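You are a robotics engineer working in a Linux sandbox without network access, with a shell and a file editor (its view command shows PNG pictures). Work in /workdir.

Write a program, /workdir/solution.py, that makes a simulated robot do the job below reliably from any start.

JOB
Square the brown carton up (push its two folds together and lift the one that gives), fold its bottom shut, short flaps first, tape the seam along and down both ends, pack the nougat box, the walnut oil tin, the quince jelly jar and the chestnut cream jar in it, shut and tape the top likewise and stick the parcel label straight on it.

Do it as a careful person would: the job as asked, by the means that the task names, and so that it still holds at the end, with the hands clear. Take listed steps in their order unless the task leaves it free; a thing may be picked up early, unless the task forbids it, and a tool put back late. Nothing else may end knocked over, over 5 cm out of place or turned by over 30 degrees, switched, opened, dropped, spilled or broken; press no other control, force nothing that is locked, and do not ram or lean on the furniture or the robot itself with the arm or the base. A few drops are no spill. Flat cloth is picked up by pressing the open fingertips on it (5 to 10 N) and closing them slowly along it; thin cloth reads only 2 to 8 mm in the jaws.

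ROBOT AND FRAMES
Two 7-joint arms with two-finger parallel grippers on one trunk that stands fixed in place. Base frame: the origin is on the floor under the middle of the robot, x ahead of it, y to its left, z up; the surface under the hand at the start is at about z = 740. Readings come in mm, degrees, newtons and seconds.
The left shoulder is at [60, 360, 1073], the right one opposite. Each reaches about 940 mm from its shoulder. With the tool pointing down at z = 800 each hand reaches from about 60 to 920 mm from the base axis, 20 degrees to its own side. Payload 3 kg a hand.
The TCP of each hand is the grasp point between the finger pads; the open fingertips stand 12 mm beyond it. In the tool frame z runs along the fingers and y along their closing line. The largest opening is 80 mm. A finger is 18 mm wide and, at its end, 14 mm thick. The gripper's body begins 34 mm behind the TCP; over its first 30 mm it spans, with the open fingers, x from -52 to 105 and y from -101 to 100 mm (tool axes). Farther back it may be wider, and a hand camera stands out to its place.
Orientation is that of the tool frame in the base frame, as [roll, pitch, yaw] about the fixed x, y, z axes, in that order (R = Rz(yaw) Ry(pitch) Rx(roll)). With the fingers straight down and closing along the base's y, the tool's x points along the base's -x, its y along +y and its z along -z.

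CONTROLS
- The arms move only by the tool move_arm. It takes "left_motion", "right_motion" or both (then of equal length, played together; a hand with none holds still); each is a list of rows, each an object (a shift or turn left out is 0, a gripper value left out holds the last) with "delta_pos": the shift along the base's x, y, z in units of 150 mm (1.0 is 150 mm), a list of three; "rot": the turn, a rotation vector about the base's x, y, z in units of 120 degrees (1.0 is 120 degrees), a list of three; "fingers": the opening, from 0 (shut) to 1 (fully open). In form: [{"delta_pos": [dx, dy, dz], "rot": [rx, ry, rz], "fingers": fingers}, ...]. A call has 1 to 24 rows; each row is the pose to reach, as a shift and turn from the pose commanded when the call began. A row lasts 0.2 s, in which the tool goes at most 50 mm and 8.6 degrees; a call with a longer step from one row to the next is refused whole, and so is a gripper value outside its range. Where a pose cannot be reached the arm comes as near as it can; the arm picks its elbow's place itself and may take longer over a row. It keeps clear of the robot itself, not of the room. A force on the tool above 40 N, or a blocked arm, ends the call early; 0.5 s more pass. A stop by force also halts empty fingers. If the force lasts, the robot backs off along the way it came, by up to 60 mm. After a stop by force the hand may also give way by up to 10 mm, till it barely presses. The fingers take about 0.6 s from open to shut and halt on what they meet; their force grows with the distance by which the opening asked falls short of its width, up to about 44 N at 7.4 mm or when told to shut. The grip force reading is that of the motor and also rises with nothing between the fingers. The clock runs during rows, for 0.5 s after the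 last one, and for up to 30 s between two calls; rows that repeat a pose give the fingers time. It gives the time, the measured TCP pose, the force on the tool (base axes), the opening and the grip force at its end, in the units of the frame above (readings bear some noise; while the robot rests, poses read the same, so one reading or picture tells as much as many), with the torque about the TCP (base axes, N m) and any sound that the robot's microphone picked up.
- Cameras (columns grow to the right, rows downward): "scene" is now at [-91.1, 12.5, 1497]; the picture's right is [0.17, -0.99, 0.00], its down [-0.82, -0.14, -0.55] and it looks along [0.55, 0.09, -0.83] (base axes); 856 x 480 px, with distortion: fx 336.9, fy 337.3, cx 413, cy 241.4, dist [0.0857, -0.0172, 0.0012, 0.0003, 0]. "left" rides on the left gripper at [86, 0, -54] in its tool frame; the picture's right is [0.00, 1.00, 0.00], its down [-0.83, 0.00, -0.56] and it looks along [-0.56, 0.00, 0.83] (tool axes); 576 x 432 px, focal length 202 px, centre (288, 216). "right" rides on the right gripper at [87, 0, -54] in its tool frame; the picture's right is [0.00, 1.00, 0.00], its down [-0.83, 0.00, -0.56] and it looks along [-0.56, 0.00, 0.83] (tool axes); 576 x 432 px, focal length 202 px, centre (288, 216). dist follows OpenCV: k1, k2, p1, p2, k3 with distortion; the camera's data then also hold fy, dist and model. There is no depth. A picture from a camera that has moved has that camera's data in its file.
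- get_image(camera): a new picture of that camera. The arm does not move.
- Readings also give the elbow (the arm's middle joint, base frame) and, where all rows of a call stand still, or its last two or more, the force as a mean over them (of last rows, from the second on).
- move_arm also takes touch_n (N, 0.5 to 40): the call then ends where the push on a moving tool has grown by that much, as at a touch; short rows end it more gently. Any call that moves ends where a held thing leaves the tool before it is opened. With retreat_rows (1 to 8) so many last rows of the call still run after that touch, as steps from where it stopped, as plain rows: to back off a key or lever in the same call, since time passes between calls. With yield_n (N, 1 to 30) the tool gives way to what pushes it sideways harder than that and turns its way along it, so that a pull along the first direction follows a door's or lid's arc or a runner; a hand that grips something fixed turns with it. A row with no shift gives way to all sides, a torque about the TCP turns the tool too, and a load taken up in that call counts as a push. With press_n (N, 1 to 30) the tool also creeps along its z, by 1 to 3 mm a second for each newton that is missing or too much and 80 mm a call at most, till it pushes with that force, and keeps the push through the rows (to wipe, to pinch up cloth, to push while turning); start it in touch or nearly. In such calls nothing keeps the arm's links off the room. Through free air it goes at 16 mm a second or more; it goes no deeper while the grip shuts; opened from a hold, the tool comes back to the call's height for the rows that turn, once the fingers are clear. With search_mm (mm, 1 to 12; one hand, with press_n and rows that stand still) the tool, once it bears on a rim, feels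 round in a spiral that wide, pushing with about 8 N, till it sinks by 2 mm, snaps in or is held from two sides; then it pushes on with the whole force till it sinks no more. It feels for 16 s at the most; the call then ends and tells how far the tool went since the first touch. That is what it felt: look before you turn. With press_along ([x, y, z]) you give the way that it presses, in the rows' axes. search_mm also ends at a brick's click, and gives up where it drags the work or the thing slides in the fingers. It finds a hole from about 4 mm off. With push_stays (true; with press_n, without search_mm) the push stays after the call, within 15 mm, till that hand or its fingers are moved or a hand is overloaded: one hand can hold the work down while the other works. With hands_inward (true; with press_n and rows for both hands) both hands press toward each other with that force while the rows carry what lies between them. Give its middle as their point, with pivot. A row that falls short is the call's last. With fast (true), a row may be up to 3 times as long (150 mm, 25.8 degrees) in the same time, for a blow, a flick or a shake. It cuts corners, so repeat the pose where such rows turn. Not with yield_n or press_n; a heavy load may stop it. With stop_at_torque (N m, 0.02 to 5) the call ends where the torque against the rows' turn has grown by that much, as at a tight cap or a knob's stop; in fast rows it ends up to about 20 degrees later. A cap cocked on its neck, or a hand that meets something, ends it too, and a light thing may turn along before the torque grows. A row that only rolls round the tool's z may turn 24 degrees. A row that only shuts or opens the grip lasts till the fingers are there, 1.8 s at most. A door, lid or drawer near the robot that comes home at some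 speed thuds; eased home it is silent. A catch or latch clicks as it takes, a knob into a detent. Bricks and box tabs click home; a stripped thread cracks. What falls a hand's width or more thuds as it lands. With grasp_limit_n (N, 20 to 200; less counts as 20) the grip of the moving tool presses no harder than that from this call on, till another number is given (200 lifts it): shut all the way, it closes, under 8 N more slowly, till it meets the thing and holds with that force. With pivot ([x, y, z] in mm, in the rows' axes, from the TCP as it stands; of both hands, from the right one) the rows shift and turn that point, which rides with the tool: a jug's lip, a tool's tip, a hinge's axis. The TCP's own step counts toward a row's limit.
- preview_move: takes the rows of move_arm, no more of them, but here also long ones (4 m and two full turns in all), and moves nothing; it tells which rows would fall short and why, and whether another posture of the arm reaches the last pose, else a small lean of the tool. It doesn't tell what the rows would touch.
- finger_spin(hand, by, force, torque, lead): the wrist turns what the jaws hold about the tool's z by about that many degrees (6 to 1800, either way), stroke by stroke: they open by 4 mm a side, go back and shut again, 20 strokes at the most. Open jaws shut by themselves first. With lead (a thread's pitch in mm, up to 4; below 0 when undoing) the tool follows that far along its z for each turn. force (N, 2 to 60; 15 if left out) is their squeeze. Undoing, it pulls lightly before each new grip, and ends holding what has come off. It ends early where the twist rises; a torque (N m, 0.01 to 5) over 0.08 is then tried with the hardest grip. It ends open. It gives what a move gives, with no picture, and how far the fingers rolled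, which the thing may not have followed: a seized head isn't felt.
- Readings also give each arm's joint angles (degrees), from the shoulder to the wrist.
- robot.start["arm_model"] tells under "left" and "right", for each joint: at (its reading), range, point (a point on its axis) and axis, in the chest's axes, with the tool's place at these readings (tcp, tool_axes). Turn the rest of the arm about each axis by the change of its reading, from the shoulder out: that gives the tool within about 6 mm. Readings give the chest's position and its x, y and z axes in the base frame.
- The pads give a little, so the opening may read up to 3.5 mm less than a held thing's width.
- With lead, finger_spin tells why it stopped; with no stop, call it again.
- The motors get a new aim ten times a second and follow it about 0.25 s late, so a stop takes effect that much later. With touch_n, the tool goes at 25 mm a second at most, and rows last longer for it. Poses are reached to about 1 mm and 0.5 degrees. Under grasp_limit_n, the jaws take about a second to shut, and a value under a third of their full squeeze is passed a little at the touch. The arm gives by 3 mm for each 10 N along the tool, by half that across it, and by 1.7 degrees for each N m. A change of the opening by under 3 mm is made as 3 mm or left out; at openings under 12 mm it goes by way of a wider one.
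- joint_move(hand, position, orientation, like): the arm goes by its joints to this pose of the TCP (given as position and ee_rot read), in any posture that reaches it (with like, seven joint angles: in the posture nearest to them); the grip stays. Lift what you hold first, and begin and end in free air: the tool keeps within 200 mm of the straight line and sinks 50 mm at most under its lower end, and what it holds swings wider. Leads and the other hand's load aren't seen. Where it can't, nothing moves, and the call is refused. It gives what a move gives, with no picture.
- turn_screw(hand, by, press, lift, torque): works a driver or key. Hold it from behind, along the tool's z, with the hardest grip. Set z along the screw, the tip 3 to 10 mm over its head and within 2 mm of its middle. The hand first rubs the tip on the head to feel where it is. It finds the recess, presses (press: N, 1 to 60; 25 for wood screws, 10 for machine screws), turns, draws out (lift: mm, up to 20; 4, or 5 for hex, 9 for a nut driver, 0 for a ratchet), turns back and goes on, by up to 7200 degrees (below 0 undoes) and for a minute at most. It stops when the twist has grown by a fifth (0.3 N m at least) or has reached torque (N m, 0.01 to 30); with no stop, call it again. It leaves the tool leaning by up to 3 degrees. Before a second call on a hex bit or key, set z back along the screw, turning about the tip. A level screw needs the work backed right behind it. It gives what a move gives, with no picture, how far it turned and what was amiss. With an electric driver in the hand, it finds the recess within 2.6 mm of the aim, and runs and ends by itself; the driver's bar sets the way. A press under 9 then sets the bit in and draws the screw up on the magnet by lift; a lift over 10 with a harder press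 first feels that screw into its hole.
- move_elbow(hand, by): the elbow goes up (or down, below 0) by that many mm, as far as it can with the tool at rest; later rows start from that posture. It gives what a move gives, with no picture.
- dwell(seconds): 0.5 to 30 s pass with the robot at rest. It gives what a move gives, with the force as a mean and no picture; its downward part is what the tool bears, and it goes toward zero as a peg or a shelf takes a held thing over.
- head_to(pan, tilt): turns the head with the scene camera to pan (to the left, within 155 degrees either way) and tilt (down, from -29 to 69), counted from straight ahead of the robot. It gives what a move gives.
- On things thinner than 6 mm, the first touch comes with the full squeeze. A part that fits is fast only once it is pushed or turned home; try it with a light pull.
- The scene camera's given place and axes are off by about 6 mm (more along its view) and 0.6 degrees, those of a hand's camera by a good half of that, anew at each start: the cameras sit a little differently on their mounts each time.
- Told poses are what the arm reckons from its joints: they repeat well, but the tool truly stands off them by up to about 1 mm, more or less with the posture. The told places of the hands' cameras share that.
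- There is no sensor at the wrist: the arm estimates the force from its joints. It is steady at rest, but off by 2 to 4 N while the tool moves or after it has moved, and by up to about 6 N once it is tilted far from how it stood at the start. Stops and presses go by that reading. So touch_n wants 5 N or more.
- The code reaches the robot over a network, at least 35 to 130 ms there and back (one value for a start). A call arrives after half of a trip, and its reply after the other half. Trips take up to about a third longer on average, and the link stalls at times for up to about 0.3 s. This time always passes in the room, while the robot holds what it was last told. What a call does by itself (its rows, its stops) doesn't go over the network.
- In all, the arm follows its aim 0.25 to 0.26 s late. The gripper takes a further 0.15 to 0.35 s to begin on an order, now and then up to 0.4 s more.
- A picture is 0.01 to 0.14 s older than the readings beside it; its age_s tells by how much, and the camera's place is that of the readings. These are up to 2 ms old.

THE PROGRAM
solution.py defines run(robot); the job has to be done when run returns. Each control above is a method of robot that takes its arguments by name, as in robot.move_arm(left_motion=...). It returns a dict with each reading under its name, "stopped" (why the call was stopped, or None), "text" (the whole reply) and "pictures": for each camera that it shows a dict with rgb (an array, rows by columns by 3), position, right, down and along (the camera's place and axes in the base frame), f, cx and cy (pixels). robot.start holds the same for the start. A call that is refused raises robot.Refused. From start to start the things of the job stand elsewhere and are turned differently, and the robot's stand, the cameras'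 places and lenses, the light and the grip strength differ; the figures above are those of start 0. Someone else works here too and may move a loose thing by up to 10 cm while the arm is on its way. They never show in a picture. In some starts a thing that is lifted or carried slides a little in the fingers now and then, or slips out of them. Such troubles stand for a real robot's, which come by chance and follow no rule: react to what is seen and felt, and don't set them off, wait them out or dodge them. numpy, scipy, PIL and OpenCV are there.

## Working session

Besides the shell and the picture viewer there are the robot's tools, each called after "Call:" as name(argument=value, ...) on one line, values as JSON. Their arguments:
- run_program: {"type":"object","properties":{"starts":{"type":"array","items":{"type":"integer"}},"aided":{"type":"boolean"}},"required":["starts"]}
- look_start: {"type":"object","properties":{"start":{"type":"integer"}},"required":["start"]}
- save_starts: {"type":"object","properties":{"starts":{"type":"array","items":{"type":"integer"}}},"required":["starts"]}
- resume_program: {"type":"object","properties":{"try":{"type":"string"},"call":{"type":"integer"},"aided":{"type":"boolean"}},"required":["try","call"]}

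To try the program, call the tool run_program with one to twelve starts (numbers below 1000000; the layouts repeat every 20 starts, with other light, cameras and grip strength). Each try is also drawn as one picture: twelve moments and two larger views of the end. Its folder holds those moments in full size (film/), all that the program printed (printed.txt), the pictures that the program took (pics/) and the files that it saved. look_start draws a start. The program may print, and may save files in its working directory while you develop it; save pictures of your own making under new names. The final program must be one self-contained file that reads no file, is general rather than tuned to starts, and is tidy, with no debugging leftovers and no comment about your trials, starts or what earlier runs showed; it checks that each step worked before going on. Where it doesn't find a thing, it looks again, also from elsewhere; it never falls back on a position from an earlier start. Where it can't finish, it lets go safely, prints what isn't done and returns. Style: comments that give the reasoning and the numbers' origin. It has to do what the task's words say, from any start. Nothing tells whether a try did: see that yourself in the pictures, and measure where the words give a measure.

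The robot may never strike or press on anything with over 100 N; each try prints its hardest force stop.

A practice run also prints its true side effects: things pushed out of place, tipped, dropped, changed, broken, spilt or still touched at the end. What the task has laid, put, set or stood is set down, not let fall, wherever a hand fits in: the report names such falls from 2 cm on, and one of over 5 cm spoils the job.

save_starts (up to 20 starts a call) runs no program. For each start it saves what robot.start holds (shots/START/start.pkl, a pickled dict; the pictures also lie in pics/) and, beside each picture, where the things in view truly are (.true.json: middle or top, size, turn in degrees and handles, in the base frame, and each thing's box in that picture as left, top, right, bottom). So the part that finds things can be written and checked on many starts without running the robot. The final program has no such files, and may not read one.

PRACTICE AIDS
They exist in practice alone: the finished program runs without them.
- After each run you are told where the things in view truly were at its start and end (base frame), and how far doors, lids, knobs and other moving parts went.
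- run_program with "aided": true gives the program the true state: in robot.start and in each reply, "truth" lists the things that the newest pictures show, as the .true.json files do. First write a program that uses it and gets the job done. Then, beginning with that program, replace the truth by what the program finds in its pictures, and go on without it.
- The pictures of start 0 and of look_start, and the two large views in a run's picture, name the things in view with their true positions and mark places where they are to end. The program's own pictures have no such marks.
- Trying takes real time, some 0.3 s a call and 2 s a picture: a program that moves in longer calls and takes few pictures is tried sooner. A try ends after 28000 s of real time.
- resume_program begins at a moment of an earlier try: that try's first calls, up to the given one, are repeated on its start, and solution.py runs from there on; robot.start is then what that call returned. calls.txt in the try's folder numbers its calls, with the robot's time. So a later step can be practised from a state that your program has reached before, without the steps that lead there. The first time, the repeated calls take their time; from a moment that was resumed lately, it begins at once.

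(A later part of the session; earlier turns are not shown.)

```bash
cd /workdir && cat src/a_motion.py
```

```text
import re

import cv2
import numpy as np
from scipy.spatial.transform import Rotation

X, Y, Z = np.eye(3)
HANDS = ('left', 'right')
TABLE = 740.0                    # height of the table top
CLEAR = 1130.0                   # a hand travels at this height: over the open carton (995) and the leaflet (1005)


class Trouble(Exception):
    """A step did not go as planned."""


# ---------------------------------------------------------------------------------------------------- geometry
# A pose is a pair (position in mm, rotation matrix) in the base frame.

def vec(*values):
    return np.array(values, float)


def unit(v):
    return np.asarray(v, float) / np.linalg.norm(v)


def turn(axis, degrees):
    return Rotation.from_rotvec(unit(axis) * np.radians(degrees)).as_matrix()


def sind(degrees):
    return np.sin(np.radians(degrees))


def cosd(degrees):
    return np.cos(np.radians(degrees))


def frame(z, x):
    """The rotation with this z axis whose x axis is as near to x as can be."""
    z = unit(z)
    x = unit(x - z * (x @ z))
    return np.column_stack([x, np.cross(z, x), z])


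def leaning(camera, towards=X, degrees=0):
    """Fingers down with the camera on the given side, then the wrist tipped towards a direction."""
    return turn(np.cross(Z, towards), degrees) @ frame(-Z, camera)


def place(point, R, spot=(0, 0, 12)):
    """The pose that puts a spot of the hand (tool axes; by default the fingertips' end) on a point."""
    return point - R @ vec(*spot), R


def shifted(pose, by):
    return pose[0] + by, pose[1]


def at_height(pose, z):
    return vec(*pose[0][:2], z), pose[1]


def between(a, b, share):
    twist = Rotation.from_matrix(b[1] @ a[1].T).as_rotvec()
    return a[0] + share * (b[0] - a[0]), Rotation.from_rotvec(share * twist).as_matrix() @ a[1]


def subdivide(starts, ways, step, swing):
    """Cuts the hands' ways (equally long lists of poses) into rows of at most step mm and swing degrees."""
    rows, last = {hand: [] for hand in ways}, dict(starts)
    for poses in zip(*ways.values()):
        count = 1
        for hand, pose in zip(ways, poses):
            angle = np.degrees(Rotation.from_matrix(pose[1] @ last[hand][1].T).magnitude())
            count = max(count, np.linalg.norm(pose[0] - last[hand][0]) / step, angle / swing)
        count = int(np.ceil(count))
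        for hand, pose in zip(ways, poses):
            rows[hand] += [between(last[hand], pose, k / count) for k in range(1, count + 1)]
            last[hand] = pose
    return rows


def heading(degrees):
    return vec(cosd(degrees), sind(degrees), 0)


def bearing(v):
    return np.degrees(np.arctan2(v[1], v[0]))


def level(point, z=TABLE):
    return vec(point[0], point[1], z)


class Block:
    """A box, given by its middle, its axes (columns) and its size along them."""

    def __init__(self, centre, axes, size):
        self.centre, self.axes, self.half = centre, axes, vec(*size) / 2

    @classmethod
    def standing(cls, foot, yaw, size):
        return cls(foot + Z * size[2] / 2, turn(Z, yaw), size)

    def distance(self, points):
        over = np.abs((points - self.centre) @ self.axes) - self.half
        return np.linalg.norm(np.maximum(over, 0), axis=-1) + np.minimum(over.max(-1), 0)

    def points(self, spacing=np.inf):
        """A grid of points that fills the box; by default its corners."""
        steps = [np.linspace(-h, h, int(2 * h / spacing) + 2) for h in self.half]
        return np.stack(np.meshgrid(*steps, indexing='ij'), -1).reshape(-1, 3) @ self.axes.T + self.centre


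def hand_points(opening):
    """The hand's shape in tool axes: fingers, body, the block at its back, the camera and its stalk."""
    parts = [((0, side * (opening / 2 + 7), -11), (18, 14, 46)) for side in (-1, 1)]
    parts += [((0, 0, -70), (40, 202, 72)), ((-36, 0, -63), (32, 60, 36)), ((88, 0, -63), (34, 44, 26)),
              ((45, 0, -75), (50, 20, 20))]
    return np.vstack([Block(vec(*centre), np.eye(3), size).points(16) for centre, size in parts])


def tip(R, opening=0, towards=-Z):
    """The spot at the fingers' end (18 by 14 mm each) that sticks out most in a direction."""
    d = R.T @ towards
    return vec(9, 14 + opening / 2, 0) * np.sign(d) * (np.abs(d) > 0.05) + Z * 12


# ------------------------------------------------------------------------------------------------------ motion

class Arm:
    """Kinematics of one arm, for many postures at once."""

    # Balls along the links, as (joint whose point starts the link, joint that ends it, radius); 7 is the TCP.
    LINKS = ((0, 2, 70), (3, 4, 62), (4, 6, 55), (6, 7, 45))

    def __init__(self, start, hand, things):
        model, chest = start['arm_model'][hand], vec(*start['chest position'])
        self.at, self.limits = np.radians(model['at']), np.radians(model['range'])
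        self.points, self.tcp = np.array(model['point']) + chest, np.array(model['tcp']) + chest
        self.axes = np.array([unit(axis) for axis in model['axis']])
        self.tool, self.things = np.array(model['tool_axes']).T, things
        self.crosses = [np.cross(np.eye(3), axis) for axis in self.axes]

    def forward(self, q):
        """Joint points followed by the TCP, joint axes and tool rotation for each posture."""
        R, t = np.tile(np.eye(3), (len(q), 1, 1)), np.zeros((len(q), 3))
        points, axes = [], []
        for point, axis, K, angle in zip(self.points, self.axes, self.crosses, (q - self.at).T[..., None, None]):
            points.append(R @ point + t)
            axes.append(R @ axis)
            R = R @ (np.eye(3) + np.sin(angle) * K + (1 - np.cos(angle)) * (K @ K))
            t = points[-1] - R @ point
        return np.stack(points + [R @ self.tcp + t], 1), np.stack(axes, 1), R @ self.tool

    def solve(self, q, pose, rounds):
        """Least joint motion to a pose, which is how the arm itself follows rows. Gives the miss in mm too."""
        for _ in range(rounds + 1):
            points, axes, tool = self.forward(q)
            twist = Rotation.from_matrix(pose[1] @ tool.transpose(0, 2, 1)).as_rotvec()
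            error = np.c_[(pose[0] - points[:, 7]) / 300, twist]
            J = np.concatenate([np.cross(axes, points[:, 7:] - points[:, :7]) / 300, axes], 2)
            step = (J @ np.linalg.solve(J.transpose(0, 2, 1) @ J + 1e-4 * np.eye(6), error[..., None]))[..., 0]
            step *= np.minimum(1, 0.4 / (np.abs(step).max(1, keepdims=True) + 1e-9))
            q = np.clip(q + step, *self.limits.T)
        return q, 300 * np.linalg.norm(error, axis=1)

    def balls(self, q):
        """Centres and radii of balls that cover the links and the hand's body."""
        points, _, tool = self.forward(q)
        centres = [points[:, a] + s * (points[:, b] - points[:, a]) * (0.65 if b == 7 else 1)
                   for a, b, _ in self.LINKS for s in (0, 0.25, 0.5, 0.75, 1)]
        centres += [points[:, 7] + tool @ vec(0, y, -65) for y in (-70, -35, 35, 70)]
        return np.stack(centres, 1), np.r_[np.repeat([r for _, _, r in self.LINKS], 5), [34] * 4]

    def ease(self, q, other):
        """How comfortable postures are, in degrees from the nearest joint limit; 3 mm of room count as one."""
        margin = np.degrees(np.minimum(q - self.limits[:, 0], self.limits[:, 1] - q))
        margin[:, 3] += 8                                   # the elbow moves little near its limits
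        centres, radii = self.balls(q)
        base = self.points[0]
        column = np.linalg.norm(centres[:, 8:] - np.minimum(base, base + Z * (centres[:, 8:, 2:] - base[2])), axis=2)
        room = [(column - radii[8:] - 75).min(1),                       # the arm's own base
                (centres[:, :9, 2] - radii[:9]).min(1) - 900,           # elbow and forearm stay high
                (centres[:, 9:16, 2] - radii[9:16]).min(1) - TABLE - 20]
        room += [(thing.distance(centres[:, :16]) - radii[:16]).min(1) - 15 for thing in self.things.values()]
        if other is not None:                               # hand against hand is settled by each step's design
            gaps = np.linalg.norm(centres[:, :, None] - other[0], axis=3) - radii[:, None] - other[1]
            room += [gaps[:, :16].min((1, 2)), gaps[:, :, :16].min((1, 2))]
        return np.minimum(margin.min(1), np.min(room, 0) / 3)

    def follow(self, q, rows, others):
        """The least ease of each start posture along the rows, and the postures on the way."""
        worst, trail = np.full(len(q), np.inf), []
        for pose, other in zip(rows, others):
            before = q
            q, miss = self.solve(q, pose, 2)
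            jump = np.degrees(np.abs(q - before).max(1))    # large near a singular posture
            worst = np.minimum.reduce([worst, self.ease(q, other), 40 - 20 * miss, 55 - jump])
            trail.append(q)
        return worst, np.stack(trail, 1)

    def postures(self, pose, now):
        """Many different postures that reach a pose."""
        seeds = np.random.default_rng(0).uniform(*self.limits.T, (200, 7))
        seeds[:, :3] *= (0.6, 0.7, 0.7)                     # the arm stays turned to the front, elbow on top
        q, miss = self.solve(np.vstack([now, seeds]), pose, 25)
        q = q[miss < 0.5]
        return q[np.unique(np.round(q / 0.2), axis=0, return_index=True)[1]]

    def hover(self, pose):
        """The pose at travelling height over a pose, drawn in where the wrist would be too far out up there."""
        p, R = at_height(pose, max(CLEAR, pose[0][2]))
        out = p - 207 * R[:, 2] - self.points[0]
        return p - unit(level(out, 0)) * max(0, np.linalg.norm(out) - 740), R


class Rig:
    """Both arms, moved by absolute poses."""

    def __init__(self, robot):
        self.robot, self.reply = robot, robot.start
        self.things = {}                                    # name: Block, for all that stands on the table
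        self.arms = {hand: Arm(robot.start, hand, self.things) for hand in HANDS}
        self.aim = {hand: self.pose(hand) for hand in HANDS}          # rows count from the commanded pose
        self.sounds = []

    def pose(self, hand):
        angles = self.reply[hand + '_ee_rot']
        return vec(*self.reply[hand + '_position']), Rotation.from_euler('xyz', angles, degrees=True).as_matrix()

    def force(self, hand):
        return vec(*self.reply[hand + '_ft_force'])

    def width(self, hand):
        return self.reply[hand + '_gripper_width']

    def joints(self, hand):
        return np.radians([self.reply[hand + '_joint angles']])

    def call(self, control, **arguments):
        """Calls a control that moves; gives the reason why it ended early, if it did."""
        self.reply = getattr(self.robot, control)(**arguments)
        lines = self.reply['text'].split('\n')
        self.sounds += [word for line in lines if line.startswith('heard:') for word in re.findall(r'\w+', line)[1:]]
        return self.reply['stopped'] or next((line for line in lines if 'out of reach' in line), None)

    def move(self, step=45, swing=8, fingers=None, **ways):
        """Moves one or both hands through poses (left=, right=: a pose or a list) at step mm per 0.2 s."""
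        rows = subdivide(self.aim, {hand: way if isinstance(way, list) else [way] for hand, way in ways.items()},
                         step, swing)
        opening = {} if fingers is None else {'fingers': fingers / 80}
        for first in range(0, len(next(iter(rows.values()))), 24):
            stop = self.call('move_arm', **{hand + '_motion': [
                {'delta_pos': list((p - self.aim[hand][0]) / 150),
                 'rot': list(Rotation.from_matrix(R @ self.aim[hand][1].T).as_rotvec(degrees=True) / 120), **opening}
                for p, R in poses[first:first + 24]] for hand, poses in rows.items()})
            for hand, poses in rows.items():
                self.aim[hand] = self.pose(hand) if stop else poses[first:first + 24][-1]
            if stop:
                raise Trouble(stop)

    def slide(self, hand, by, step=45):
        self.move(step, **{hand: shifted(self.aim[hand], by)})

    def grip(self, hand, opening):
        self.call('move_arm', **{hand + '_motion': [{'fingers': opening / 80}]})
        return self.width(hand)

    def feel(self, hand, direction, newtons, farthest, stride=1.5):
        """Creeps on until the push has grown by so much; gives the way gone, or None if nothing was met.

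        The force reading is only steady at rest, so the hand stops after each stride.
        """
        self.slide(hand, direction * stride)
        rest = self.force(hand)
        for gone in np.arange(2 * stride, farthest + 0.1, stride):
            self.slide(hand, direction * stride)
            if (rest - self.force(hand)) @ direction >= newtons:
                return gone
        return None

    def room(self, way, opening, but=()):
        """The least distance between the hand on a way and the things on the table."""
        shape = hand_points(opening)
        points = np.vstack([shape @ R.T + p for p, R in subdivide({0: way[0]}, {0: way}, 20, 10)[0]])
        return min(thing.distance(points).min() for name, thing in self.things.items() if name not in but)

    def rise(self, *hands):
        """Up to the travelling height: straight up while it may be near something."""
        for hand in hands:
            low, high = self.aim[hand], self.arms[hand].hover(self.aim[hand])
            if low[0][2] < CLEAR - 1:
                self.move(**{hand: [shifted(low, Z * min(60, CLEAR - low[0][2])), high]})

    def plan(self, hand, rows, others, loaded=False):
        """Ways to begin these rows, best first, as (ease, rows that lead there or None, postures on the way)."""
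        arm, now = self.arms[hand], self.joints(hand)
        q = arm.postures(rows[0], now)
        leads = [None] * len(q)
        up = arm.hover(self.aim[hand])
        middle = between(up, rows[0], 0.5)
        for via in (middle, (middle[0], turn(Z, 180) @ middle[1])):       # the wrist may turn either way round
            lead = subdivide(self.aim, {hand: [up, via, rows[0]]}, 60, 12)[hand]
            ease, trail = arm.follow(now, lead, [others[0]] * len(lead))
            if ease[0] > 0:
                q, leads = np.vstack([q, trail[:, -1]]), leads + [[via, rows[0]]]
        if not len(q):
            return []
        ease, trail = arm.follow(q, rows, others)
        awkward = np.abs(q[:, 2]) + np.abs(q[:, 4]) / 2      # the elbow or wrist is turned out to the side
        by_rows = np.array([lead is not None for lead in leads])          # gentler on a load than a joint move
        score = np.minimum(ease, 20) - 4 * awkward - np.abs(q - now).sum(1) / 2 + by_rows * (15 if loaded else 1)
        return [(ease[k], leads[k], trail[k]) for k in np.argsort(-score) if ease[k] > 0]

    def rows_for(self, ways):
        """The ways from the travelling height on, cut into rows for planning."""
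        starts = {hand: self.arms[hand].hover(way[0]) for hand, way in ways.items()}
        return subdivide(starts, {hand: [starts[hand]] + way for hand, way in ways.items()}, 60, 12)

    def standing_by(self, hand, count):
        """The other arm as it stands, as an obstacle for so many rows."""
        partner = HANDS[hand == 'left']
        centres, radii = self.arms[partner].balls(self.joints(partner))
        return [(centres[0], radii)] * count

    def ease(self, hand, way):
        """How well a hand can follow a way; 0 if it can't."""
        rows = self.rows_for({hand: way})[hand]
        plans = self.plan(hand, rows, self.standing_by(hand, len(rows)))
        return plans[0][0] if plans else 0

    def prepare(self, fingers=None, loaded=False, **ways):
        """Brings the hands over the start of their ways, in postures from which the whole ways can be followed."""
        self.rise(*ways)
        rows, others = self.rows_for(ways), None
        for hand in sorted(ways, reverse=True):             # the right arm is the more cramped: it chooses first
            others = others or self.standing_by(hand, len(rows[hand]))
            trail = self.bring(hand, rows[hand], others, loaded)
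            centres, radii = self.arms[hand].balls(trail)
            others = [(balls, radii) for balls in centres]
            if fingers is not None and abs(self.width(hand) - fingers) > 1:
                self.grip(hand, fingers)

    def bring(self, hand, rows, others, loaded):
        """Takes a hand to the first of these rows; gives the postures in which it will follow them."""
        for second_go in (False, True):
            plans = self.plan(hand, rows, others, loaded)
            note('  plan', hand, *[(round(e), lead is not None, np.degrees(t[0]).round()) for e, lead, t in plans[:1]])
            if not plans:
                raise Trouble(f'the {hand} arm has no posture for this step')
            for _, lead, trail in plans[:4] + [plan for plan in plans if plan[1]]:
                if lead:
                    self.move(step=25 if loaded else 45, **{hand: lead})
                if lead or self.swing_to(hand, rows[0], trail[0]):
                    return trail
            if not second_go:                               # from the posture of rest the joints find their way
                arm = self.arms[hand]
                self.swing_to(hand, PARKED[hand], arm.solve(arm.at[None], PARKED[hand], 25)[0][0])
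        raise Trouble(f'the {hand} arm finds no way to this step')

    def swing_to(self, hand, pose, q):
        """By the joints to a posture; False if the robot knows no way there."""
        angles = Rotation.from_matrix(pose[1]).as_euler('xyz', degrees=True)
        try:
            stop = self.call('joint_move', hand=hand, position=list(pose[0]), orientation=list(angles),
                             like=list(np.degrees(q)))
        except self.robot.Refused:
            note('  refused')
            return False
        self.aim[hand] = self.pose(hand) if stop else pose
        if stop:
            raise Trouble(stop)
        return True

    def park(self, *hands):
        """Out of the way of the other arm and of the head's view."""
        self.rise(*hands)
        for hand in hands:
            if np.linalg.norm(self.aim[hand][0] - PARKED[hand][0]) > 1:
                self.prepare(**{hand: [PARKED[hand]]})


PARKED = {'left': (vec(390, 560, CLEAR), leaning(-X)), 'right': (vec(390, -620, CLEAR), leaning(-X))}
```

```bash
cd /workdir && cat src/b_sight.py && cat dev/aid.py dev/mk dev/rs dev/show
```

```text
# ------------------------------------------------------------------------------------------------------- sight
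# A thing is found by its outline: its shape is a list of convex parts (arrays of corners), its colour a box in
# (log red/green, log blue/green, log green), counted from the table's colour so that light and cast drop out.
# The last number says how far from the box a colour still counts in part.

ANY = (-9, 9)
COLOURS = {
    'table': [((-0.08, 0.06), (-0.08, 0.1), (-0.45, 0.3), 0.2)],
    'card': [((0.25, 0.45), (-0.65, -0.3), ANY, 0.36), ((0.4, 0.62), (-1.4, -0.6), ANY, 0.36)],     # bare or taped
    'tape': [((0.42, 0.75), (-1.6, -0.8), ANY, 0.4)],
    'red': [((0.9, 2.5), (-0.6, 0.2), ANY, 0.7)],
    'red lid': [((0.9, 2.5), (-0.6, 0.2), (-1.1, 9), 0.7), ((0.3, 0.9), (-0.12, 0.2), (-0.3, 9), 0.2)],  # or glare
    'yellow': [((0.12, 0.32), (-1.1, -0.55), (-0.1, 9), 0.4)],
    'green': [((-0.9, -0.18), (-1.3, -0.35), ANY, 0.35)],
    'paper': [((0.0, 0.2), (-0.25, 0.0), (0.4, 9), 0.35)],
    'dark': [((-0.15, 0.12), (-0.15, 0.25), (-9, -0.65), 0.4)],
}


class View:
    """A picture, freed of distortion, with its camera."""

    def __init__(self, name, picture):
        self.name, self.error = name, np.zeros(6)
        self.told = vec(*picture['position']), np.column_stack([picture[k] for k in ('right', 'down', 'along')])
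        self.focal, self.centre = vec(picture['f'], picture.get('fy', picture['f'])), vec(picture['cx'], picture['cy'])
        rgb = np.asarray(picture['rgb'], np.float32)
        if 'dist' in picture:
            lens = np.array([[self.focal[0], 0, self.centre[0]], [0, self.focal[1], self.centre[1]], [0, 0, 1]])
            rgb = cv2.undistort(rgb, lens, vec(*picture['dist']))
        self.clear = (rgb.max(2) > 0).astype(np.float32)
        if name in HANDS:
            self.clear[268:] = 0                            # the hand's own fingers begin at this row
        logs = np.log(cv2.GaussianBlur(rgb, (0, 0), 0.7) + 4)
        self.tones = np.dstack([logs[..., 0] - logs[..., 1], logs[..., 2] - logs[..., 1], logs[..., 1]])
        self.rgb, self.masks = rgb, {}

    def camera(self, error=None):
        """The camera's place and axes, corrected by a shift (mm) and a turn (degrees) in its own axes."""
        error, (position, axes) = self.error if error is None else error, self.told
        return position + axes @ error[:3], axes @ Rotation.from_rotvec(error[3:], degrees=True).as_matrix()

    def project(self, points, error=None):
        position, axes = self.camera(error)
        seen = (points - position) @ axes
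        return seen[..., :2] / np.maximum(seen[..., 2:], 10) * self.focal + self.centre - 0.5

    def sample(self, image, pixels):
        return cv2.remap(image, pixels.astype(np.float32), None, cv2.INTER_LINEAR)

    def table_tone(self):
        """The table is the coolest colour in the stretch that it covers wherever it stands."""
        pixels = self.project(Plan(vec(700, -100, TABLE), (200, 550), 10).points)
        tones = self.sample(self.tones, pixels)[self.sample(self.clear, pixels) > 0.99]
        tones = tones[tones[:, 2] > np.median(tones[:, 2]) - 0.4]
        warmth = tones[:, 0] - tones[:, 1]
        return np.median(tones[warmth < np.percentile(warmth, 40)], 0)

    def mask(self, colour):
        """How well each pixel fits a colour, from 0 to 1."""
        if colour not in self.masks:
            fits = []
            for *box, soft in COLOURS[colour]:
                low, high = np.float32(box).T
                off = np.linalg.norm(self.tones - np.clip(self.tones, low, high), axis=2)
                fits.append(np.clip(1 - off / soft, 0, 1))
            self.masks[colour] = np.max(fits, 0)
        return self.masks[colour]

    def edges(self, colour, pixels, parts, reach):
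        """Where the picture has a colour's edge near the outline of projected parts.

        Gives the outline's points as mixes of the parts' corners, their outward normals, and how many pixels
        out the edge lies (nan where there is none).
        """
        firsts = np.cumsum([0] + [len(part) for part in parts])
        filled, mixes, normals = np.zeros(self.clear.shape, np.uint8), [], []
        for first, last in zip(firsts, firsts[1:]):
            hull = first + cv2.convexHull(np.float32(pixels[first:last]), returnPoints=False)[:, 0]
            cv2.fillConvexPoly(filled, np.int32(np.round(pixels[hull] * 8)), 1, shift=3)
            for a, b in zip(hull, np.roll(hull, -1)):
                side = pixels[b] - pixels[a]
                count = min(int(np.linalg.norm(side) / 3 + 0.7), 60)
                for share in (np.arange(count) + 0.5) / max(count, 1):
                    mixes.append(np.zeros(len(pixels)))
                    mixes[-1][[a, b]] = 1 - share, share
                    normals.append(unit([side[1], -side[0]]))
        mixes, normals = np.reshape(mixes, (-1, len(pixels))), np.reshape(normals, (-1, 2))
        steps = np.arange(-reach - 2, reach + 2.1, 0.5)
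        lines = (mixes @ pixels)[:, None] + normals[:, None] * steps[:, None]
        if not len(lines):
            return mixes, normals, np.zeros(0)
        outer = self.sample(filled, lines)[:, (steps >= 1.5) & (steps <= 3)].max(1) == 0
        use = outer & (self.sample(self.clear, lines).min(1) > 0.99)
        profiles = self.sample(self.mask(colour), lines)[use]
        drop = profiles[:, :-8] - profiles[:, 8:]           # over 2 pixels to either side
        slope = np.maximum(profiles[:, 3:-5] - profiles[:, 5:-3], 0)
        best = np.argmax((drop + slope) * (1 - 0.4 * np.abs(steps[4:-4]) / reach), 1)
        weights = slope ** 2 * (np.abs(np.arange(drop.shape[1]) - best[:, None]) <= 4)
        offsets = weights @ steps[4:-4] / (weights.sum(1) + 1e-9)
        return mixes[use], normals[use], np.where(drop[np.arange(len(best)), best] > 0.35, offsets, np.nan)


class Plan:
    """A level grid round a point, on which pictures are laid out as seen from above."""

    def __init__(self, centre, reach, cell):
        xs, ys = (np.arange(-(r // cell), r // cell + 1) * cell for r in reach)
        self.points = centre + np.stack(np.meshgrid(xs, ys, [0], indexing='ij'), -1)[:, :, 0]
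        self.centre, self.cell = centre, cell

    def of(self, view, colour):
        """From -1 (not that colour) to 1; 0 where the camera can't tell."""
        pixels = view.project(self.points)
        return (2 * view.sample(view.mask(colour), pixels) - 1) * view.sample(view.clear, pixels)

    def shadow(self, view, parts):
        """The cells that parts cover as a camera sees them."""
        eye, cells = view.camera()[0], np.zeros(self.points.shape[:2], np.uint8)
        for part in parts:
            flat = eye + (part - eye) * ((self.centre[2] - eye[2]) / np.minimum(part[:, 2:] - eye[2], -20))
            corners = (flat - self.points[0, 0])[:, 1::-1] / self.cell
            cv2.fillConvexPoly(cells, cv2.convexHull(np.int32(np.round(corners * 8))), 1, shift=3)
        return cells


def put(parts, foot, yaw):
    """Parts given in a thing's own axes, with that thing standing at a place."""
    return [part @ turn(Z, yaw).T + level(foot) for part in parts]


def box(xs, ys, zs):
    return np.stack(np.meshgrid(xs, ys, zs, indexing='ij'), -1).reshape(-1, 3).astype(float)


def drum(x, y, radius, zs):
    return np.array([vec(x, y, z) + radius * heading(a) for z in zs for a in range(0, 360, 15)])


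def search(views, shape, around, reach, yaws, allowed=None):
    """The place and yaw near a point at which a shape ({colour: parts}) fits best, and how well (up to 1).

    The shape's outline is slid over the plan view: inside it the colour counts for, just outside against.
    """
    corners = np.vstack([part for parts in shape.values() for part in parts])
    size = np.linalg.norm(corners[:, :2], axis=1).max()
    cell, height = np.clip(size / 30, 2, 5), corners[:, 2].mean()
    span = cell * ((size + np.ptp(corners[:, 2]) + 25) // cell)
    reach = cell * (np.broadcast_to(reach, 2) // cell)
    small, large, spots = (Plan(level(around, TABLE + height), r, cell) for r in
                           ((span + 0.1,) * 2, reach + span + 0.1, reach + 0.1))
    plans = {(view, colour): large.of(view, colour) for view in views for colour in shape}
    veto = 0 if allowed is None else 9 * ~allowed(spots.points)
    best = (-np.inf, None, None)
    for yaw in yaws:
        score = 0
        for (view, colour), plan in plans.items():
            inside = small.shadow(view, put(shape[colour], around, yaw))
            rim = cv2.dilate(inside, np.ones((9, 9), np.uint8)) - inside
            score += cv2.matchTemplate(plan, np.float32(inside / inside.sum() - rim / max(rim.sum(), 1)), cv2.TM_CCORR)
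        score = score / (2 * len(plans)) - veto
        if score.max() > best[0]:
            best = score.max(), level(spots.points[np.unravel_index(score.argmax(), score.shape)]), yaw
    return best[1], best[2], best[0]


def adjust(views, shape_of, start, doubt, errors_of=None, reaches=(8, 5, 3, 3)):
    """Draws a shape's outline onto the edges in the pictures by adjusting the numbers that it depends on.

    doubt says how far each number may be off. Gives the numbers and the share of the outline that was found.
    """
    def pixels_of(numbers):
        shape = shape_of(numbers)
        return shape, {(view, colour): view.project(np.vstack(parts), errors_of and errors_of(numbers, view))
                       for view in views for colour, parts in shape.items()}

    start, doubt = vec(*start), vec(*doubt)
    numbers, found = start.copy(), 0
    for reach in reaches:
        shape, pixels = pixels_of(numbers)
        nudged = [pixels_of(numbers + nudge)[1] for nudge in np.diag(doubt * 0.01)]
        slopes, offsets = [], []
        for key, corners in pixels.items():
            mixes, normals, offset = key[0].edges(key[1], corners, shape[key[1]], reach)
            slopes.append(np.array([((mixes @ (n[key] - corners)) * normals).sum(1) * 100 for n in nudged]).T)
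            offsets.append(offset)
        slopes, offsets = np.vstack(slopes), np.concatenate(offsets)
        seen, change = ~np.isnan(offsets), np.zeros(len(start))
        slopes, offsets, drift = slopes[seen], offsets[seen], (numbers - start) / doubt
        for scale in reach * vec(1, 0.5, 0.3, 0.2, 0.2):    # stray edges count less and less
            weighted = slopes.T / (1 + ((offsets - slopes @ change) / scale) ** 2) ** 2
            change = np.linalg.solve(weighted @ slopes + np.eye(len(start)), weighted @ offsets - drift)
        numbers += change * doubt
        found = np.sum(np.abs(offsets - slopes @ change) < 1.2) / max(len(seen), 12)
    return numbers, found

# ---- development aids
import pickle, time, traceback, warnings, base64
warnings.filterwarnings('ignore')
np.set_printoptions(precision=1,suppress=True,linewidth=160)
LOG=open('log.txt','w')
def note(*a):
    print(*a,file=LOG); LOG.flush()
def truth(rep):
    t=rep.get('truth') or []
    if isinstance(t,dict): t=t['things']
    return {x['name']:x for x in t}
def th(b):
    T=truth(b.reply)
    for n in('left','right'):
        if 'brown carton %s wall'%n in T: return T['brown carton %s wall'%n]['now']
    return 180-T['brown carton back wall']['now'] if 'brown carton back wall' in T else -1
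def flaps(b):
    T=truth(b.reply); return ' / '.join(' '.join('%s%.0f'%(s[0],T['brown carton %s %s flap'%(s,end)]['now']) for s in('left','right','front','back') if 'brown carton %s %s flap'%(s,end) in T) for end in('bottom','top'))
def true_box(b):
    T=truth(b.reply); g=lambda n:T.get('brown carton '+n)
    l,r,k,f=g('left wall'),g('right wall'),g('back wall'),T.get('brown carton')
    if f and k: return (vec(*f['centre'])+k['centre'])/2
    if l and r: return (vec(*l['centre'])+r['centre'])/2
def tr(b,tag=''):
    f=truth(b.reply).get('brown carton'); l=b.reply
    snd=[k for k in l['text'].split('\n') if 'ound' in k or 'hear' in k]
    note('%s #%d th%.0f'%(tag,getattr(b.robot,'n',0),th(b)),flaps(b),true_box(b),(f['yaw'],f['tilt']) if f else '','L',b.force('left').round(),'R',b.force('right').round(),*snd)
class Counted:
    def __init__(s,r,n=0): s.r=r; s.n=n; s.start=r.start; s.Refused=r.Refused
    def __getattr__(s,k):
        def f(**kw):
            out=getattr(s.r,k)(**kw); s.n+=1; return out
        return f
def look(cam,target,up=-X):
    Rt=frame(target-cam,up)@frame(vec(-.5626,0,.8268),X).T
    return cam-Rt@vec(86,0,-54),Rt
RESUME=None
def boot(robot,n=0):
    """a Rig, restored from an embedded checkpoint if there is one"""
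    if RESUME:
        ck=pickle.loads(base64.b64decode(RESUME)); r=Counted(robot,ck['n']); r.start={**ck['start'],**robot.start}
        b=Rig(r); b.aim=ck['aim']; b.reply={**ck['reply'],**robot.start}; b.S=ck['S']; return b
    b=Rig(Counted(robot,n)); b.S={}; return b
def check(b,name):
    slim=lambda r:{k:v for k,v in r.items() if k!='pictures'}
    pickle.dump(dict(n=b.robot.n,start=slim(b.robot.start),aim=b.aim,reply=slim(b.reply),S=b.S),open('ck_%s.pkl'%name,'wb'))
    note('== checkpoint',name,b.robot.n)
def explain(b,hand,way,other=None,top=3):
    arm=b.arms[hand]; rows=subdivide({hand:way[0]},{hand:way},60,12)[hand]
    q=arm.postures(way[0],b.joints(hand))
    if not len(q): note('plan: unreachable start'); return
    e,trail=arm.follow(q,rows,[other]*len(rows))
    for i in np.argsort(-e)[:top]:
        miss=np.linalg.norm(arm.forward(trail[i])[0][:,7]-np.array([r[0] for r in rows]),axis=1)
        es=np.minimum(arm.ease(trail[i],other),40-20*miss); k=np.argmin(es)
        note('plan?',hand,round(e[i]),'first',np.degrees(trail[i][0]).round(),'worst row %d/%d'%(k,len(rows)),round(es[k]),np.degrees(trail[i][k]).round(),rows[k][0],rows[k][1][:,2])
KNOWN={}
def walls(b):
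    """true centre, direction left->right wall, direction front->back wall"""
    KNOWN.update(truth(b.reply)); g=lambda n:vec(*KNOWN['brown carton'+n]['centre'])
    return (g(' left wall')+g(' right wall'))/2,unit(g(' right wall')-g(' left wall')),unit(g(' back wall')-g(''))
def _picture(b,camera):
    b.seen=b.robot.get_image(camera=camera); return b.seen['pictures'][camera]
Rig.picture=_picture
#!/bin/bash
cd /workdir; cat "$@" > solution.py; python3 -m py_compile solution.py
#!/usr/bin/env python3
# rs TRYNUM NAME files... : builds solution.py resuming from a checkpoint
import sys,glob,pickle,base64,os
os.chdir('/workdir')
d=glob.glob('runs/%03d_*'%int(sys.argv[1]))[0]
raw=open(f'{d}/ck_{sys.argv[2]}.pkl','rb').read()
s=''.join(open(f).read() for f in sys.argv[3:])+'\nRESUME=%r\n'%base64.b64encode(raw)
open('solution.py','w').write(s); compile(s,'solution.py','exec')
import pickletools
n=None; prev=None
for op,arg,pos in pickletools.genops(raw):
    if prev=='n' and isinstance(arg,int): n=arg; break
    if isinstance(arg,str): prev=arg
print(os.path.basename(d),'call',n)
#!/bin/bash
# show cols scale : last run's log + montage of its pictures (without the resumed start's)
cd /workdir; d=$(ls -d runs/* | tail -1); cat $d/log.txt; [ -n "$1" ] && python3 dev/m.py a $1 $2 $(ls $d/pics/*.png | tail -${3:-20})
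true
```

```bash
cd /workdir/dev && for f in g0 e2 e13 e15 e17 f4 p4; do echo "#### $f"; cat $f.py; done
```

```text
#### g0
def edge(H,n,a,k): return H+n*(-76*sind(a)+3.5*cosd(a))+Z*(76*cosd(a)+3.5*sind(a)-k)
GRIP=vec(-35,-17,3); ROLLER=vec(141.5,-49.5,0); TG=turn(Y,-25)@frame(-Z,X)
def gunpose(roller,travel,psi):
    w=np.cross(-Z,-travel); G=turn(np.cross(Z,travel),psi)@np.column_stack([-Z,-travel,w])
    return roller+G@(GRIP-ROLLER),G@TG
def gl(b,tag):
    T=truth(b.reply); g=T.get('red tape gun'); tr(b,tag)
    p,R=b.pose('right'); G=R@TG.T
    note('       gun',g and G.T@(vec(*g['centre'])-p)+GRIP,g and G.T@(vec(*g['handles'][0])-p)+GRIP,'T',np.round(b.reply['right_ft_torque'],2)*10,[n for n in T if 'tape' in n and 'gun' not in n])
#### e2
def run(robot):
    b=Bot(robot)
    g=truth(robot.start)['red tape gun']; log(g)
    hp=np.array(g['handles'][0]); 
    Rg=rot(Z,g['yaw'])@DOWN
    b.go(right=(hp+Z*150,Rg)); b.pic('right')
    b.go(right=(hp,Rg),step=20); tr(b,'at')
    b.pic('right')
    b.last=robot.move_arm(right_motion=[{'fingers':0}]); tr(b,'shut')
    b.go(right=(hp+Z*60,Rg),step=10); tr(b,'lift'); log(b.last['right_ft_torque'],truth(b.last).get('red tape gun'))
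    b.pic('right')
    b.go(right=(hp+Z*60-Y*190+X*60,Rg),step=20)
    b.go(right=(hp+Z*2-Y*190+X*60,Rg),step=10); tr(b,'set')
    b.last=robot.move_arm(right_motion=[{'fingers':1}])
    b.go(right=(hp+Z*150-Y*190+X*60,Rg))
    b.go(right=(A(485,-200,900),DOWN))
    b.go(right=(A(485,-200,775),DOWN))
    b.go(right=(A(485,-200,750),DOWN),step=3,touch_n=6); tr(b,'touch')
    p=b.cmd['right'][0]-Z*2
    b.go(right=(p,DOWN)); tr(b,'press')
    b.go(right=(p-Y*110,DOWN),step=10); tr(b,'drag')
    b.go(right=(p-Y*110+Z*200,DOWN)); tr(b,'up')
    b.pic('scene');tr(b,'pic',b.img)
#### e13
def run(robot):
    b=Bot(robot)
    c=A(484,-222,742);u=rot(Z,-89)@X; v=np.cross(Z,u)
    B=c+110*u; B[2]=743.5
    L=c-110*u; L[2]=740
    I=np.interp; W=45
    def right(t,k=None,gap=None):
        a=np.radians(t); tau=I(t,[10,30],[20,25]); ta=np.radians(tau)
        if k is None: k=0
        if gap is None: gap=I(t,[60,78],[1,-3])
        Cu,Cz=150*np.cos(a),150*np.sin(a); oz=Cz+3.5+gap-W*np.sin(ta)
        E=[(Cu+3.5*np.sin(a),Cz-3.5*np.cos(a)),(Cu,Cz+3.5)]
        ou=max([eu-(ez-oz)*np.tan(ta) for eu,ez in E if ez>oz]+[Cu+(oz-Cz)/np.tan(a)+3.5/np.sin(a)]*int(oz<E[0][1] and t>30))
        R=rot(v,tau)@frame(-Z,-v)
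        side=np.sign(R[:,1]@u)
        return B+u*(ou-k)+Z*oz-R@A(0,side*W/2,12),R
    def left(t,k=None):
        if k is None: k=I(t,[6,10,14,20,30,50],[11,8,5,3,1,-1])
        lean=I(t,[30,70],[0,27]); R=rot(-v,lean)@frame(-Z,-u)
        return L+u*k+Z*(1+18*np.sin(np.radians(lean)))-R@A(-9,0,12),R
    up=lambda P,d:(P[0]+d,P[1])
    def side(t,k=None):
        a=np.radians(t); d=u*np.cos(a)+Z*np.sin(a); n=u*np.sin(a)-Z*np.cos(a)
        if k is None: k=I(t,[6,10,14,20,30,40],[11,8,5,3,1,0])
        R=rot(v,-3)@frame(-Z,u)
        return B+d*150+3.5*n-u*k-R@A(-9,0,I(t,[2,6],[8.5,6])),R
    def left0(t,k=None):
        if k is None: k=I(t,[6,10,14,20,30,50],[11,8,5,3,1,0])
        return left(0,k)
    b.go(left=up(left0(2,-15),Z*100),right=up(side(2,-15),Z*100),fingers={'left':0,'right':0})
    b.go(left=left0(2,-15),right=side(2,-15),step=15)
    b.go(left=left0(2),right=side(2),step=3)
    for t in (6,10,14,20,30,40,50,58):
        b.go(left=left(t),right=side(t),step=4,turn=3)
    tr(b,'top %.1f'%th(b))
    for t in (50,40,30,20,12):
        b.go(left=left(t,-1),right=side(t,-1),step=6,turn=3); log('ease',t,th(b))
    b.go(right=up(side(12),u*20+Z*70),step=15); tr(b,'rest %.1f'%th(b))
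    b.go(right=up(right(10,-4),Z*70),fingers={'right':W})
    b.go(right=right(10,-4),step=6); tr(b,'notch %.1f'%th(b))
    for t in (10,20,30,40,50,60,70,78):
        b.go(left=left(t,-1),right=right(t),step=4,turn=3)
        if t in(10,40,78): tr(b,'arc %d %.1f'%(t,th(b)))
    if th(b)<60: return
    b.go(left=up(left(78),-u*10),step=5);tr(b,'left off %.1f'%th(b))
    b.go(left=up(left(78),-u*10+Z*200))
    b.go(left=up(left(0),-u*150+Z*250))
    for t in (85,92,100,110,120,130):
        b.go(right=right(t),step=4);tr(b,'arc %d %.1f'%(t,th(b)))
    b.pic('scene')
    for t in (120,110,100,90,80,70):
        b.go(right=right(t,0,-1),step=5);tr(b,'back %d %.1f'%(t,th(b)))
        if t==100:
            b.go(right=right(t,0,6),step=2);tr(b,'lifted %d %.1f'%(t,th(b)))
        if t<=100: b.go(right=right(t,0,6),step=2);log('   ',th(b))
    b.go(right=up(right(70),u*40+Z*100));tr(b,'off %.1f'%th(b))
    b.last=robot.dwell(seconds=10);tr(b,'dwell %.1f'%th(b))
    b.pic('scene')
#### e15
def run(robot):
    b=Bot(robot)
    c=A(484,-222,742);u=rot(Z,-89)@X; v=np.cross(Z,u)
    B=c+110*u; B[2]=743.5
    L=c-110*u; L[2]=740
    I=np.interp; W=45
    def right(t,k=None,gap=None):
        a=np.radians(t); tau=I(t,[10,30],[20,25]); ta=np.radians(tau)
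        if k is None: k=0
        if gap is None: gap=I(t,[68,80,95,130],[1,-7,-5,-3])
        Cu,Cz=150*np.cos(a),150*np.sin(a); oz=Cz+3.5+gap-W*np.sin(ta)
        E=[(Cu+3.5*np.sin(a),Cz-3.5*np.cos(a)),(Cu,Cz+3.5)]
        ou=max([eu-(ez-oz)*np.tan(ta) for eu,ez in E if ez>oz]+[Cu+(oz-Cz)/np.tan(a)+3.5/np.sin(a)]*int(oz<E[0][1] and t>30))
        R=rot(v,tau)@frame(-Z,-v)
        side=np.sign(R[:,1]@u)
        return B+u*(ou-k)+Z*oz-R@A(0,side*W/2,12),R
    def left(t,k=None):
        if k is None: k=I(t,[6,10,14,20,30,50],[11,8,5,3,1,-1])
        lean=I(t,[30,70,82],[0,27,37]); R=rot(-v,lean)@frame(-Z,-u)
        return L+u*k+Z*(1+max(18*np.sin(np.radians(lean)),10+(lean-30)*1.9))-R@A(-9,0,12),R
    up=lambda P,d:(P[0]+d,P[1])
    def side(t,k=None):
        a=np.radians(t); d=u*np.cos(a)+Z*np.sin(a); n=u*np.sin(a)-Z*np.cos(a)
        if k is None: k=I(t,[6,10,14,20,30,40],[11,8,5,3,1,0])
        R=rot(v,-3)@frame(-Z,u)
        return B+d*150+3.5*n-u*k-R@A(-9,0,I(t,[2,6],[8.5,6])),R
    def left0(t,k=None):
        if k is None: k=I(t,[6,10,14,20,30,50],[11,8,5,3,1,0])
        return left(0,k)
    b.cmd['right']=right(10,-4); b.cmd['left']=left(12,-1)
    b.go(left=left(70,-12),step=4,turn=3); b.go(left=left(70,-1),step=4)
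    for t in (10,20,30,40,50,60,70,75,80):
        b.go(right=right(t),step=4,turn=3)
        if t>60: tr(b,'arc %d %.1f'%(t,th(b)))
    if th(b)<60: return
    b.go(left=up(left(70),-u*10),step=1.5);tr(b,'left off %.1f'%th(b))
    b.go(left=up(left(70),-u*10+Z*200))
    b.go(left=up(left(0),-u*150+Z*250))
    for t in (86,92,100,110,120,130):
        b.go(right=right(t),step=4);tr(b,'arc %d %.1f'%(t,th(b)))
        if th(b)<60: return
    b.pic('scene')
    for t in (120,110,100,90,80,70,60,50):
        b.go(right=right(t,0,-4),step=5);tr(b,'back %d %.1f'%(t,th(b)))
    b.go(right=up(right(50),u*20+Z*80),step=4);tr(b,'off %.1f'%th(b))
    b.last=robot.dwell(seconds=10);tr(b,'dwell %.1f'%th(b))
    b.pic('scene')
#### e17
def run(robot):
    b=Bot(robot)
    c=A(484,-222,742);u=rot(Z,-89)@X; v=np.cross(Z,u)
    B=c+110*u; B[2]=743.5
    L=c-110*u; L[2]=740
    I=np.interp; W=45
    def right(t,k=None,gap=None):
        a=np.radians(t); tau=I(t,[10,30,110,150],[20,25,25,10]); ta=np.radians(tau)
        if k is None: k=0
        if gap is None: gap=I(t,[68,80,95,130],[1,-7,-5,-3])
        Cu,Cz=150*np.cos(a),150*np.sin(a); oz=Cz+3.5+gap-W*np.sin(ta)
        E=[(Cu+3.5*np.sin(a),Cz-3.5*np.cos(a)),(Cu,Cz+3.5)]
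        ou=max([eu-(ez-oz)*np.tan(ta) for eu,ez in E if ez>oz]+[Cu+(oz-Cz)/np.tan(a)+3.5/np.sin(a)]*int(oz<E[0][1] and t>30))
        R=rot(v,tau)@frame(-Z,-v)
        side=np.sign(R[:,1]@u)
        return B+u*(ou-k)+Z*oz-R@A(0,side*W/2,12),R
    def left(t,k=None):
        if k is None: k=I(t,[6,10,14,20,30,50],[11,8,5,3,1,-1])
        lean=I(t,[30,70,82],[0,27,37]); R=rot(-v,lean)@frame(-Z,-u)
        return L+u*k+Z*(1+max(18*np.sin(np.radians(lean)),10+(lean-30)*1.9))-R@A(-9,0,12),R
    up=lambda P,d:(P[0]+d,P[1])
    def side(t,k=None):
        a=np.radians(t); d=u*np.cos(a)+Z*np.sin(a); n=u*np.sin(a)-Z*np.cos(a)
        if k is None: k=I(t,[6,10,14,20,30,40],[11,8,5,3,1,0])
        R=rot(v,-3)@frame(-Z,u)
        return B+d*150+3.5*n-u*k-R@A(-9,0,I(t,[2,6],[8.5,6])),R
    def left0(t,k=None):
        if k is None: k=I(t,[6,10,14,20,30,50],[11,8,5,3,1,0])
        return left(0,k)
    b.cmd['right']=right(110)
    def arc(a,z,gap):
        n=int(abs(z-a)/2)+1
        b.play({'right':[right(t,0,gap) for t in np.linspace(a,z,n+1)[1:]]})
    arc(110,131,-2.5); b.last=robot.dwell(seconds=25); o=['top %.1f'%th(b)]
    arc(131,80,-3.5); o.append('%.1f'%th(b))
    for g in (-1,1,4):
        b.go(right=right(80,0,g),step=1); o.append('%.1f'%th(b))
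    for d in (2,4,6,8,11,14):
        b.go(right=right(80-d,0,4),step=1.5); o.append('%.1f'%th(b))
    tr(b,' '.join(o))
    b.go(right=up(right(66),u*20+Z*80),step=8)
    b.pic('scene'); b.last=b.img
    c,uu,w,t=carton(b); log(c,uu,w,t)
    c0=c+Z*12
    S=lambda c,az,k:dict(left=squeeze(c,u,-1,az,k),right=squeeze(c,u,1,az,k))
    U=lambda D,d:{h:up(P,d) for h,P in D.items()}
    b.go(**U(S(c0,30,-30),Z*150),fingers={'left':40,'right':40}); b.show()
    b.go(**S(c0,30,-30)); tr(b,'pre')
    b.go(**S(c0,30,4),step=4); tr(b,'squeezed %.1f'%th(b)); log(b.last['left_ft_force'])
    b.go(**S(c0+Z*90,30,4),step=10); tr(b,'lifted')
    b.go(**S(c0+Z*90,-60,4),turn=4); tr(b,'turned'); log(carton(b)); b.pic('scene')
    b.go(**S(A(c[0]+12,c[1],866),-60,4),step=5); tr(b,'down');log(carton(b))
    b.go(**S(A(c[0]+12,c[1],866),-60,-30),step=3); tr(b,'released');log(carton(b),flaps(b,'top'),flaps(b,'bottom'))
    b.go(**U(S(A(c[0]+12,c[1],866),-60,-60),Z*30))
    b.go(**U(S(A(c[0]+12,c[1],866),0,-150),Z*150)); b.pic('scene'); b.last=b.img; log(carton(b),flaps(b,'top'),flaps(b,'bottom')); b.show()
#### f4
def run(robot):
    b=boot(robot,69)
    if 'dry' in str(type(robot)).lower(): c=vec(486.5,-243,817); t=77
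    else: c=true_box(b); t=th(b)
    u=turn(Z,-89)@X; w=np.cross(Z,u); d=u*cosd(t)+Z*sind(t)
    edge=c+w*127; edge[2]=740
    mid=c-u*111.7-w*(123-13)+d*15
    R=frame(w*cosd(22)-d*sind(22),d)
    def at(a,lift=0):
        Q=turn(u,-a); return edge+Q@(mid-edge)+Z*lift-w*205*a/90,Q@R
    pre=shifted(at(0),-R[:,2]*45)
    arc=[at(a,1*(0<a<90)) for a in np.linspace(0,90,19)]
    b.prepare(right=[(vec(450,-600,CLEAR),leaning(-X))]); b.prepare(fingers=30,left=[pre]+arc)
    b.move(left=pre); b.move(left=arc[0],step=10); b.picture('left')
    note(b.grip('left',0)); tr(b,'pinched')
    for i in range(3,19,3):
        b.move(left=arc[i-2:i+1],swing=4); tr(b,'a%d'%(i*5))
    b.grip('left',30); tr(b,'open')
    b.move(left=shifted(arc[-1],-arc[-1][1][:,2]*50),step=10); b.rise('left'); tr(b,'up')
    check(b,'up'); b.picture('scene')
#### p4
def tp(b,tag):
    T=truth(b.reply); f=T.get('brown carton')
    note(tag,'#%d'%b.robot.n,flaps(b).split('/')[1],f and (f['centre'],f['yaw'],f['tilt']),'L',b.force('left').round(),'R',b.force('right').round(),[k for k in b.reply['text'].split('\n') if 'hear' in k])
def where(b):
    T=truth(b.robot.get_image(camera='scene')); KNOWN.update(T); f=T['brown carton']; u=turn(Z,f['yaw'])@X
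    c=vec(*f['centre'])-np.cross(Z,u)*76.8; c[2]=792.3; return c,-u
def park(b,hand): b.prepare(**{hand:[(vec(450,300 if hand=='left' else -600,CLEAR),leaning(-X))]})
def feel(b,hand,pose,d,newtons,back=4,most=7):
    b.move(**{hand:shifted(pose,-d*back)},step=5); f0=b.force(hand); fs=[]
    for k in np.arange(-back+1.5,most,1.):
        b.move(**{hand:shifted(pose,d*k)}); f=-(b.force(hand)-f0)@d; fs.append(round(f,1))
        if f>=newtons: break
    note('  feel',k,vec(*fs)); return d*k
def run(robot):
    try: main(boot(robot))
    except Exception: note(traceback.format_exc()[-400:])
def main(b):
    c,u=where(b); v=np.cross(Z,u)
    def play(hand,way,tag):
        b.move(**{hand:at_height(way[0],1000 if hand=='right' else 945)}); b.move(**{hand:shifted(way[0],Z*15)}); d=feel(b,hand,way[0],-Z,5); 
        way=[shifted(p,d*max(0,1-i/8)) for i,p in enumerate(way)]
        b.move(**{hand:way[1:4]},step=4); b.move(**{hand:way[4:9]},step=4); tp(b,tag);  b.move(**{hand:way[9:]},step=4); tp(b,tag)
    R=leaning(-v,v,20)
    short=lambda s:[place(edge(c+u*110*s+Z*47,u*s,a,0)-u*s*3+v*0,R,(-9,0,12)) for a in range(0,111,5)]
    b.prepare(fingers=0,right=short(1)+short(-1))
    for s in (1,-1): w=short(s); play('right',w,'short'); b.move(right=w[:9:-1]+[at_height(w[10],1000)],step=12); tp(b,'rest')
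    b.picture('right')
    def hold(al,h,roll):
        Q=turn(v,-roll)@R
        return place(c+v*2-u*(110-76*sind(al)+9)+Z*(47+76*cosd(al)+3.5*sind(al)+h),Q,(-9,54*np.sign(Q[:,1]@-u),12))
    b.move(right=hold(54,20,14),fingers=80); tp(b,'over'); b.move(right=[hold(54,0,14),hold(62,0,14),hold(70,0,14)],step=5); tp(b,'half')
    b.move(right=place(c+v*2+Z*50.5,R,(-9,0,12)),step=5,swing=3); tp(b,'held')
    def long_(s,a0):
        n=v*s; out=unit(n+u*s); R=leaning(out,out,33); H=c+u*88*s+n*75+Z*51; way=[]
        for a in list(np.linspace(a0,45,8))+[55,65,75,85,90]:
            along,normal=Z*cosd(a)-n*sind(a),n*cosd(a)+Z*sind(a)
            spot=tip(R,0,-n-Z*2)
            way.append(place(H+along*74+normal*3.5,R,spot*(0,1,1)) if a<50 else place(H+along*np.interp(a,[55,90],[67,60])+normal*3.5,R,spot))
        return [shifted(way[0],u*s*200+Z*60),shifted(way[0],Z*20+n*10)]+way+[shifted(way[-1],-Z*2)]
    f=long_(-1,-26); b.prepare(fingers=0,left=f); b.move(left=f[:2])
    for i,j in((2,3),(3,6),(6,11)): b.move(left=f[i:j],step=5); tp(b,'front')
    b.move(right=shifted(b.aim['right'],Z*100+v*30),step=15); b.move(left=f[11:],step=4); tp(b,'f90'); b.move(right=shifted(b.aim['right'],u*150+Z*50))
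    k=long_(1,-14); b.prepare(fingers=0,right=k); b.move(right=k[:2])
    for i,j in((2,3),(3,6),(6,11),(11,20)): b.move(right=k[i:j],step=5); tp(b,'back')
    b.move(left=f[:8:-1],right=k[:8:-1],step=8); b.move(left=shifted(f[9],Z*40),right=shifted(k[9],Z*40)); b.move(left=f[0],right=k[0]); tp(b,'off'); park(b,'left'); b.rise('right'); check(b,'four'); b.picture('scene')
    c,u=where(b); v=np.cross(Z,u)
    g=vec(*KNOWN['red tape gun']['centre']) if 'red tape gun' in KNOWN else vec(575,-715,769); G=turn(Z,10)
    pick=(g+G@GRIP,G@TG)
    b.prepare(fingers=60,right=[pick]); b.move(right=shifted(pick,Z*40)); b.move(right=pick,step=10)
    note(b.grip('right',0)); b.move(right=shifted(pick,Z*30),step=8); b.move(right=at_height(pick,1000),step=20); b.rise('right')
    P=lambda s,z,psi=-35:gunpose(c+Z*(54.5+z)-u*s,-u,psi)
    way=[P(-170,80),P(-150,-60),P(-126,-60),P(-126,12),P(110,12),P(110,120)]
    b.prepare(right=way); gl(b,'over'); b.move(right=way[0])
    RL=leaning(u,-u,30); hold=place(c-u*70+Z*54.5,RL,tip(RL))
    b.prepare(fingers=60,left=[shifted(hold,-u*150+Z*80),hold]); b.move(left=shifted(hold,Z*70)); b.move(left=shifted(hold,Z*3),step=8); tp(b,'hold')
    b.move(left=shifted(hold,-Z*6),step=2); tp(b,'hold'); b.S.update(c=c,u=u); check(b,'ready')
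    p,R=b.pose('right'); G=R@TG.T; g=truth(b.reply)['red tape gun']; w0,w1=[(G.T@(vec(*x)-p)+GRIP)[2] for x in(g['centre'],g['handles'][0])]; off=w0+(w0-w1)*141.5/93; note('off',off)
    P=lambda s,z,psi=-35:gunpose(c+Z*(54.5+z)-u*s+v*off,-u,psi)
    b.move(right=P(-150,-60),step=20); d=feel(b,'right',P(-125.5,-60),-u,5,6,10); gl(b,'touch')
    for z in (-40,-20,-4): b.move(right=shifted(P(-125.5,z),d-u),step=4); gl(b,'z%d'%z)
    b.move(right=[P(-132,-2),P(-130,20),P(-108,20)],step=6); gl(b,'corner'); d=feel(b,'right',P(-108,12),-Z,5,6,10)
    for x in (-80,-50,-20,10): b.move(right=shifted(P(x,11),d),step=5); gl(b,'x%d'%x)
    b.picture('scene'); b.picture('left')
    b.move(left=shifted(b.aim['left'],Z*25-u*10),step=8); b.move(left=shifted(b.aim['left'],Z*60-u*250))
    for x in (50,100): b.move(right=shifted(P(x,11),d),step=5); gl(b,'x%d'%x)
    b.move(right=P(100,130),step=15); gl(b,'up'); b.move(right=P(-300,130)); b.picture('scene'); b.picture('right'); check(b,'strip')
```

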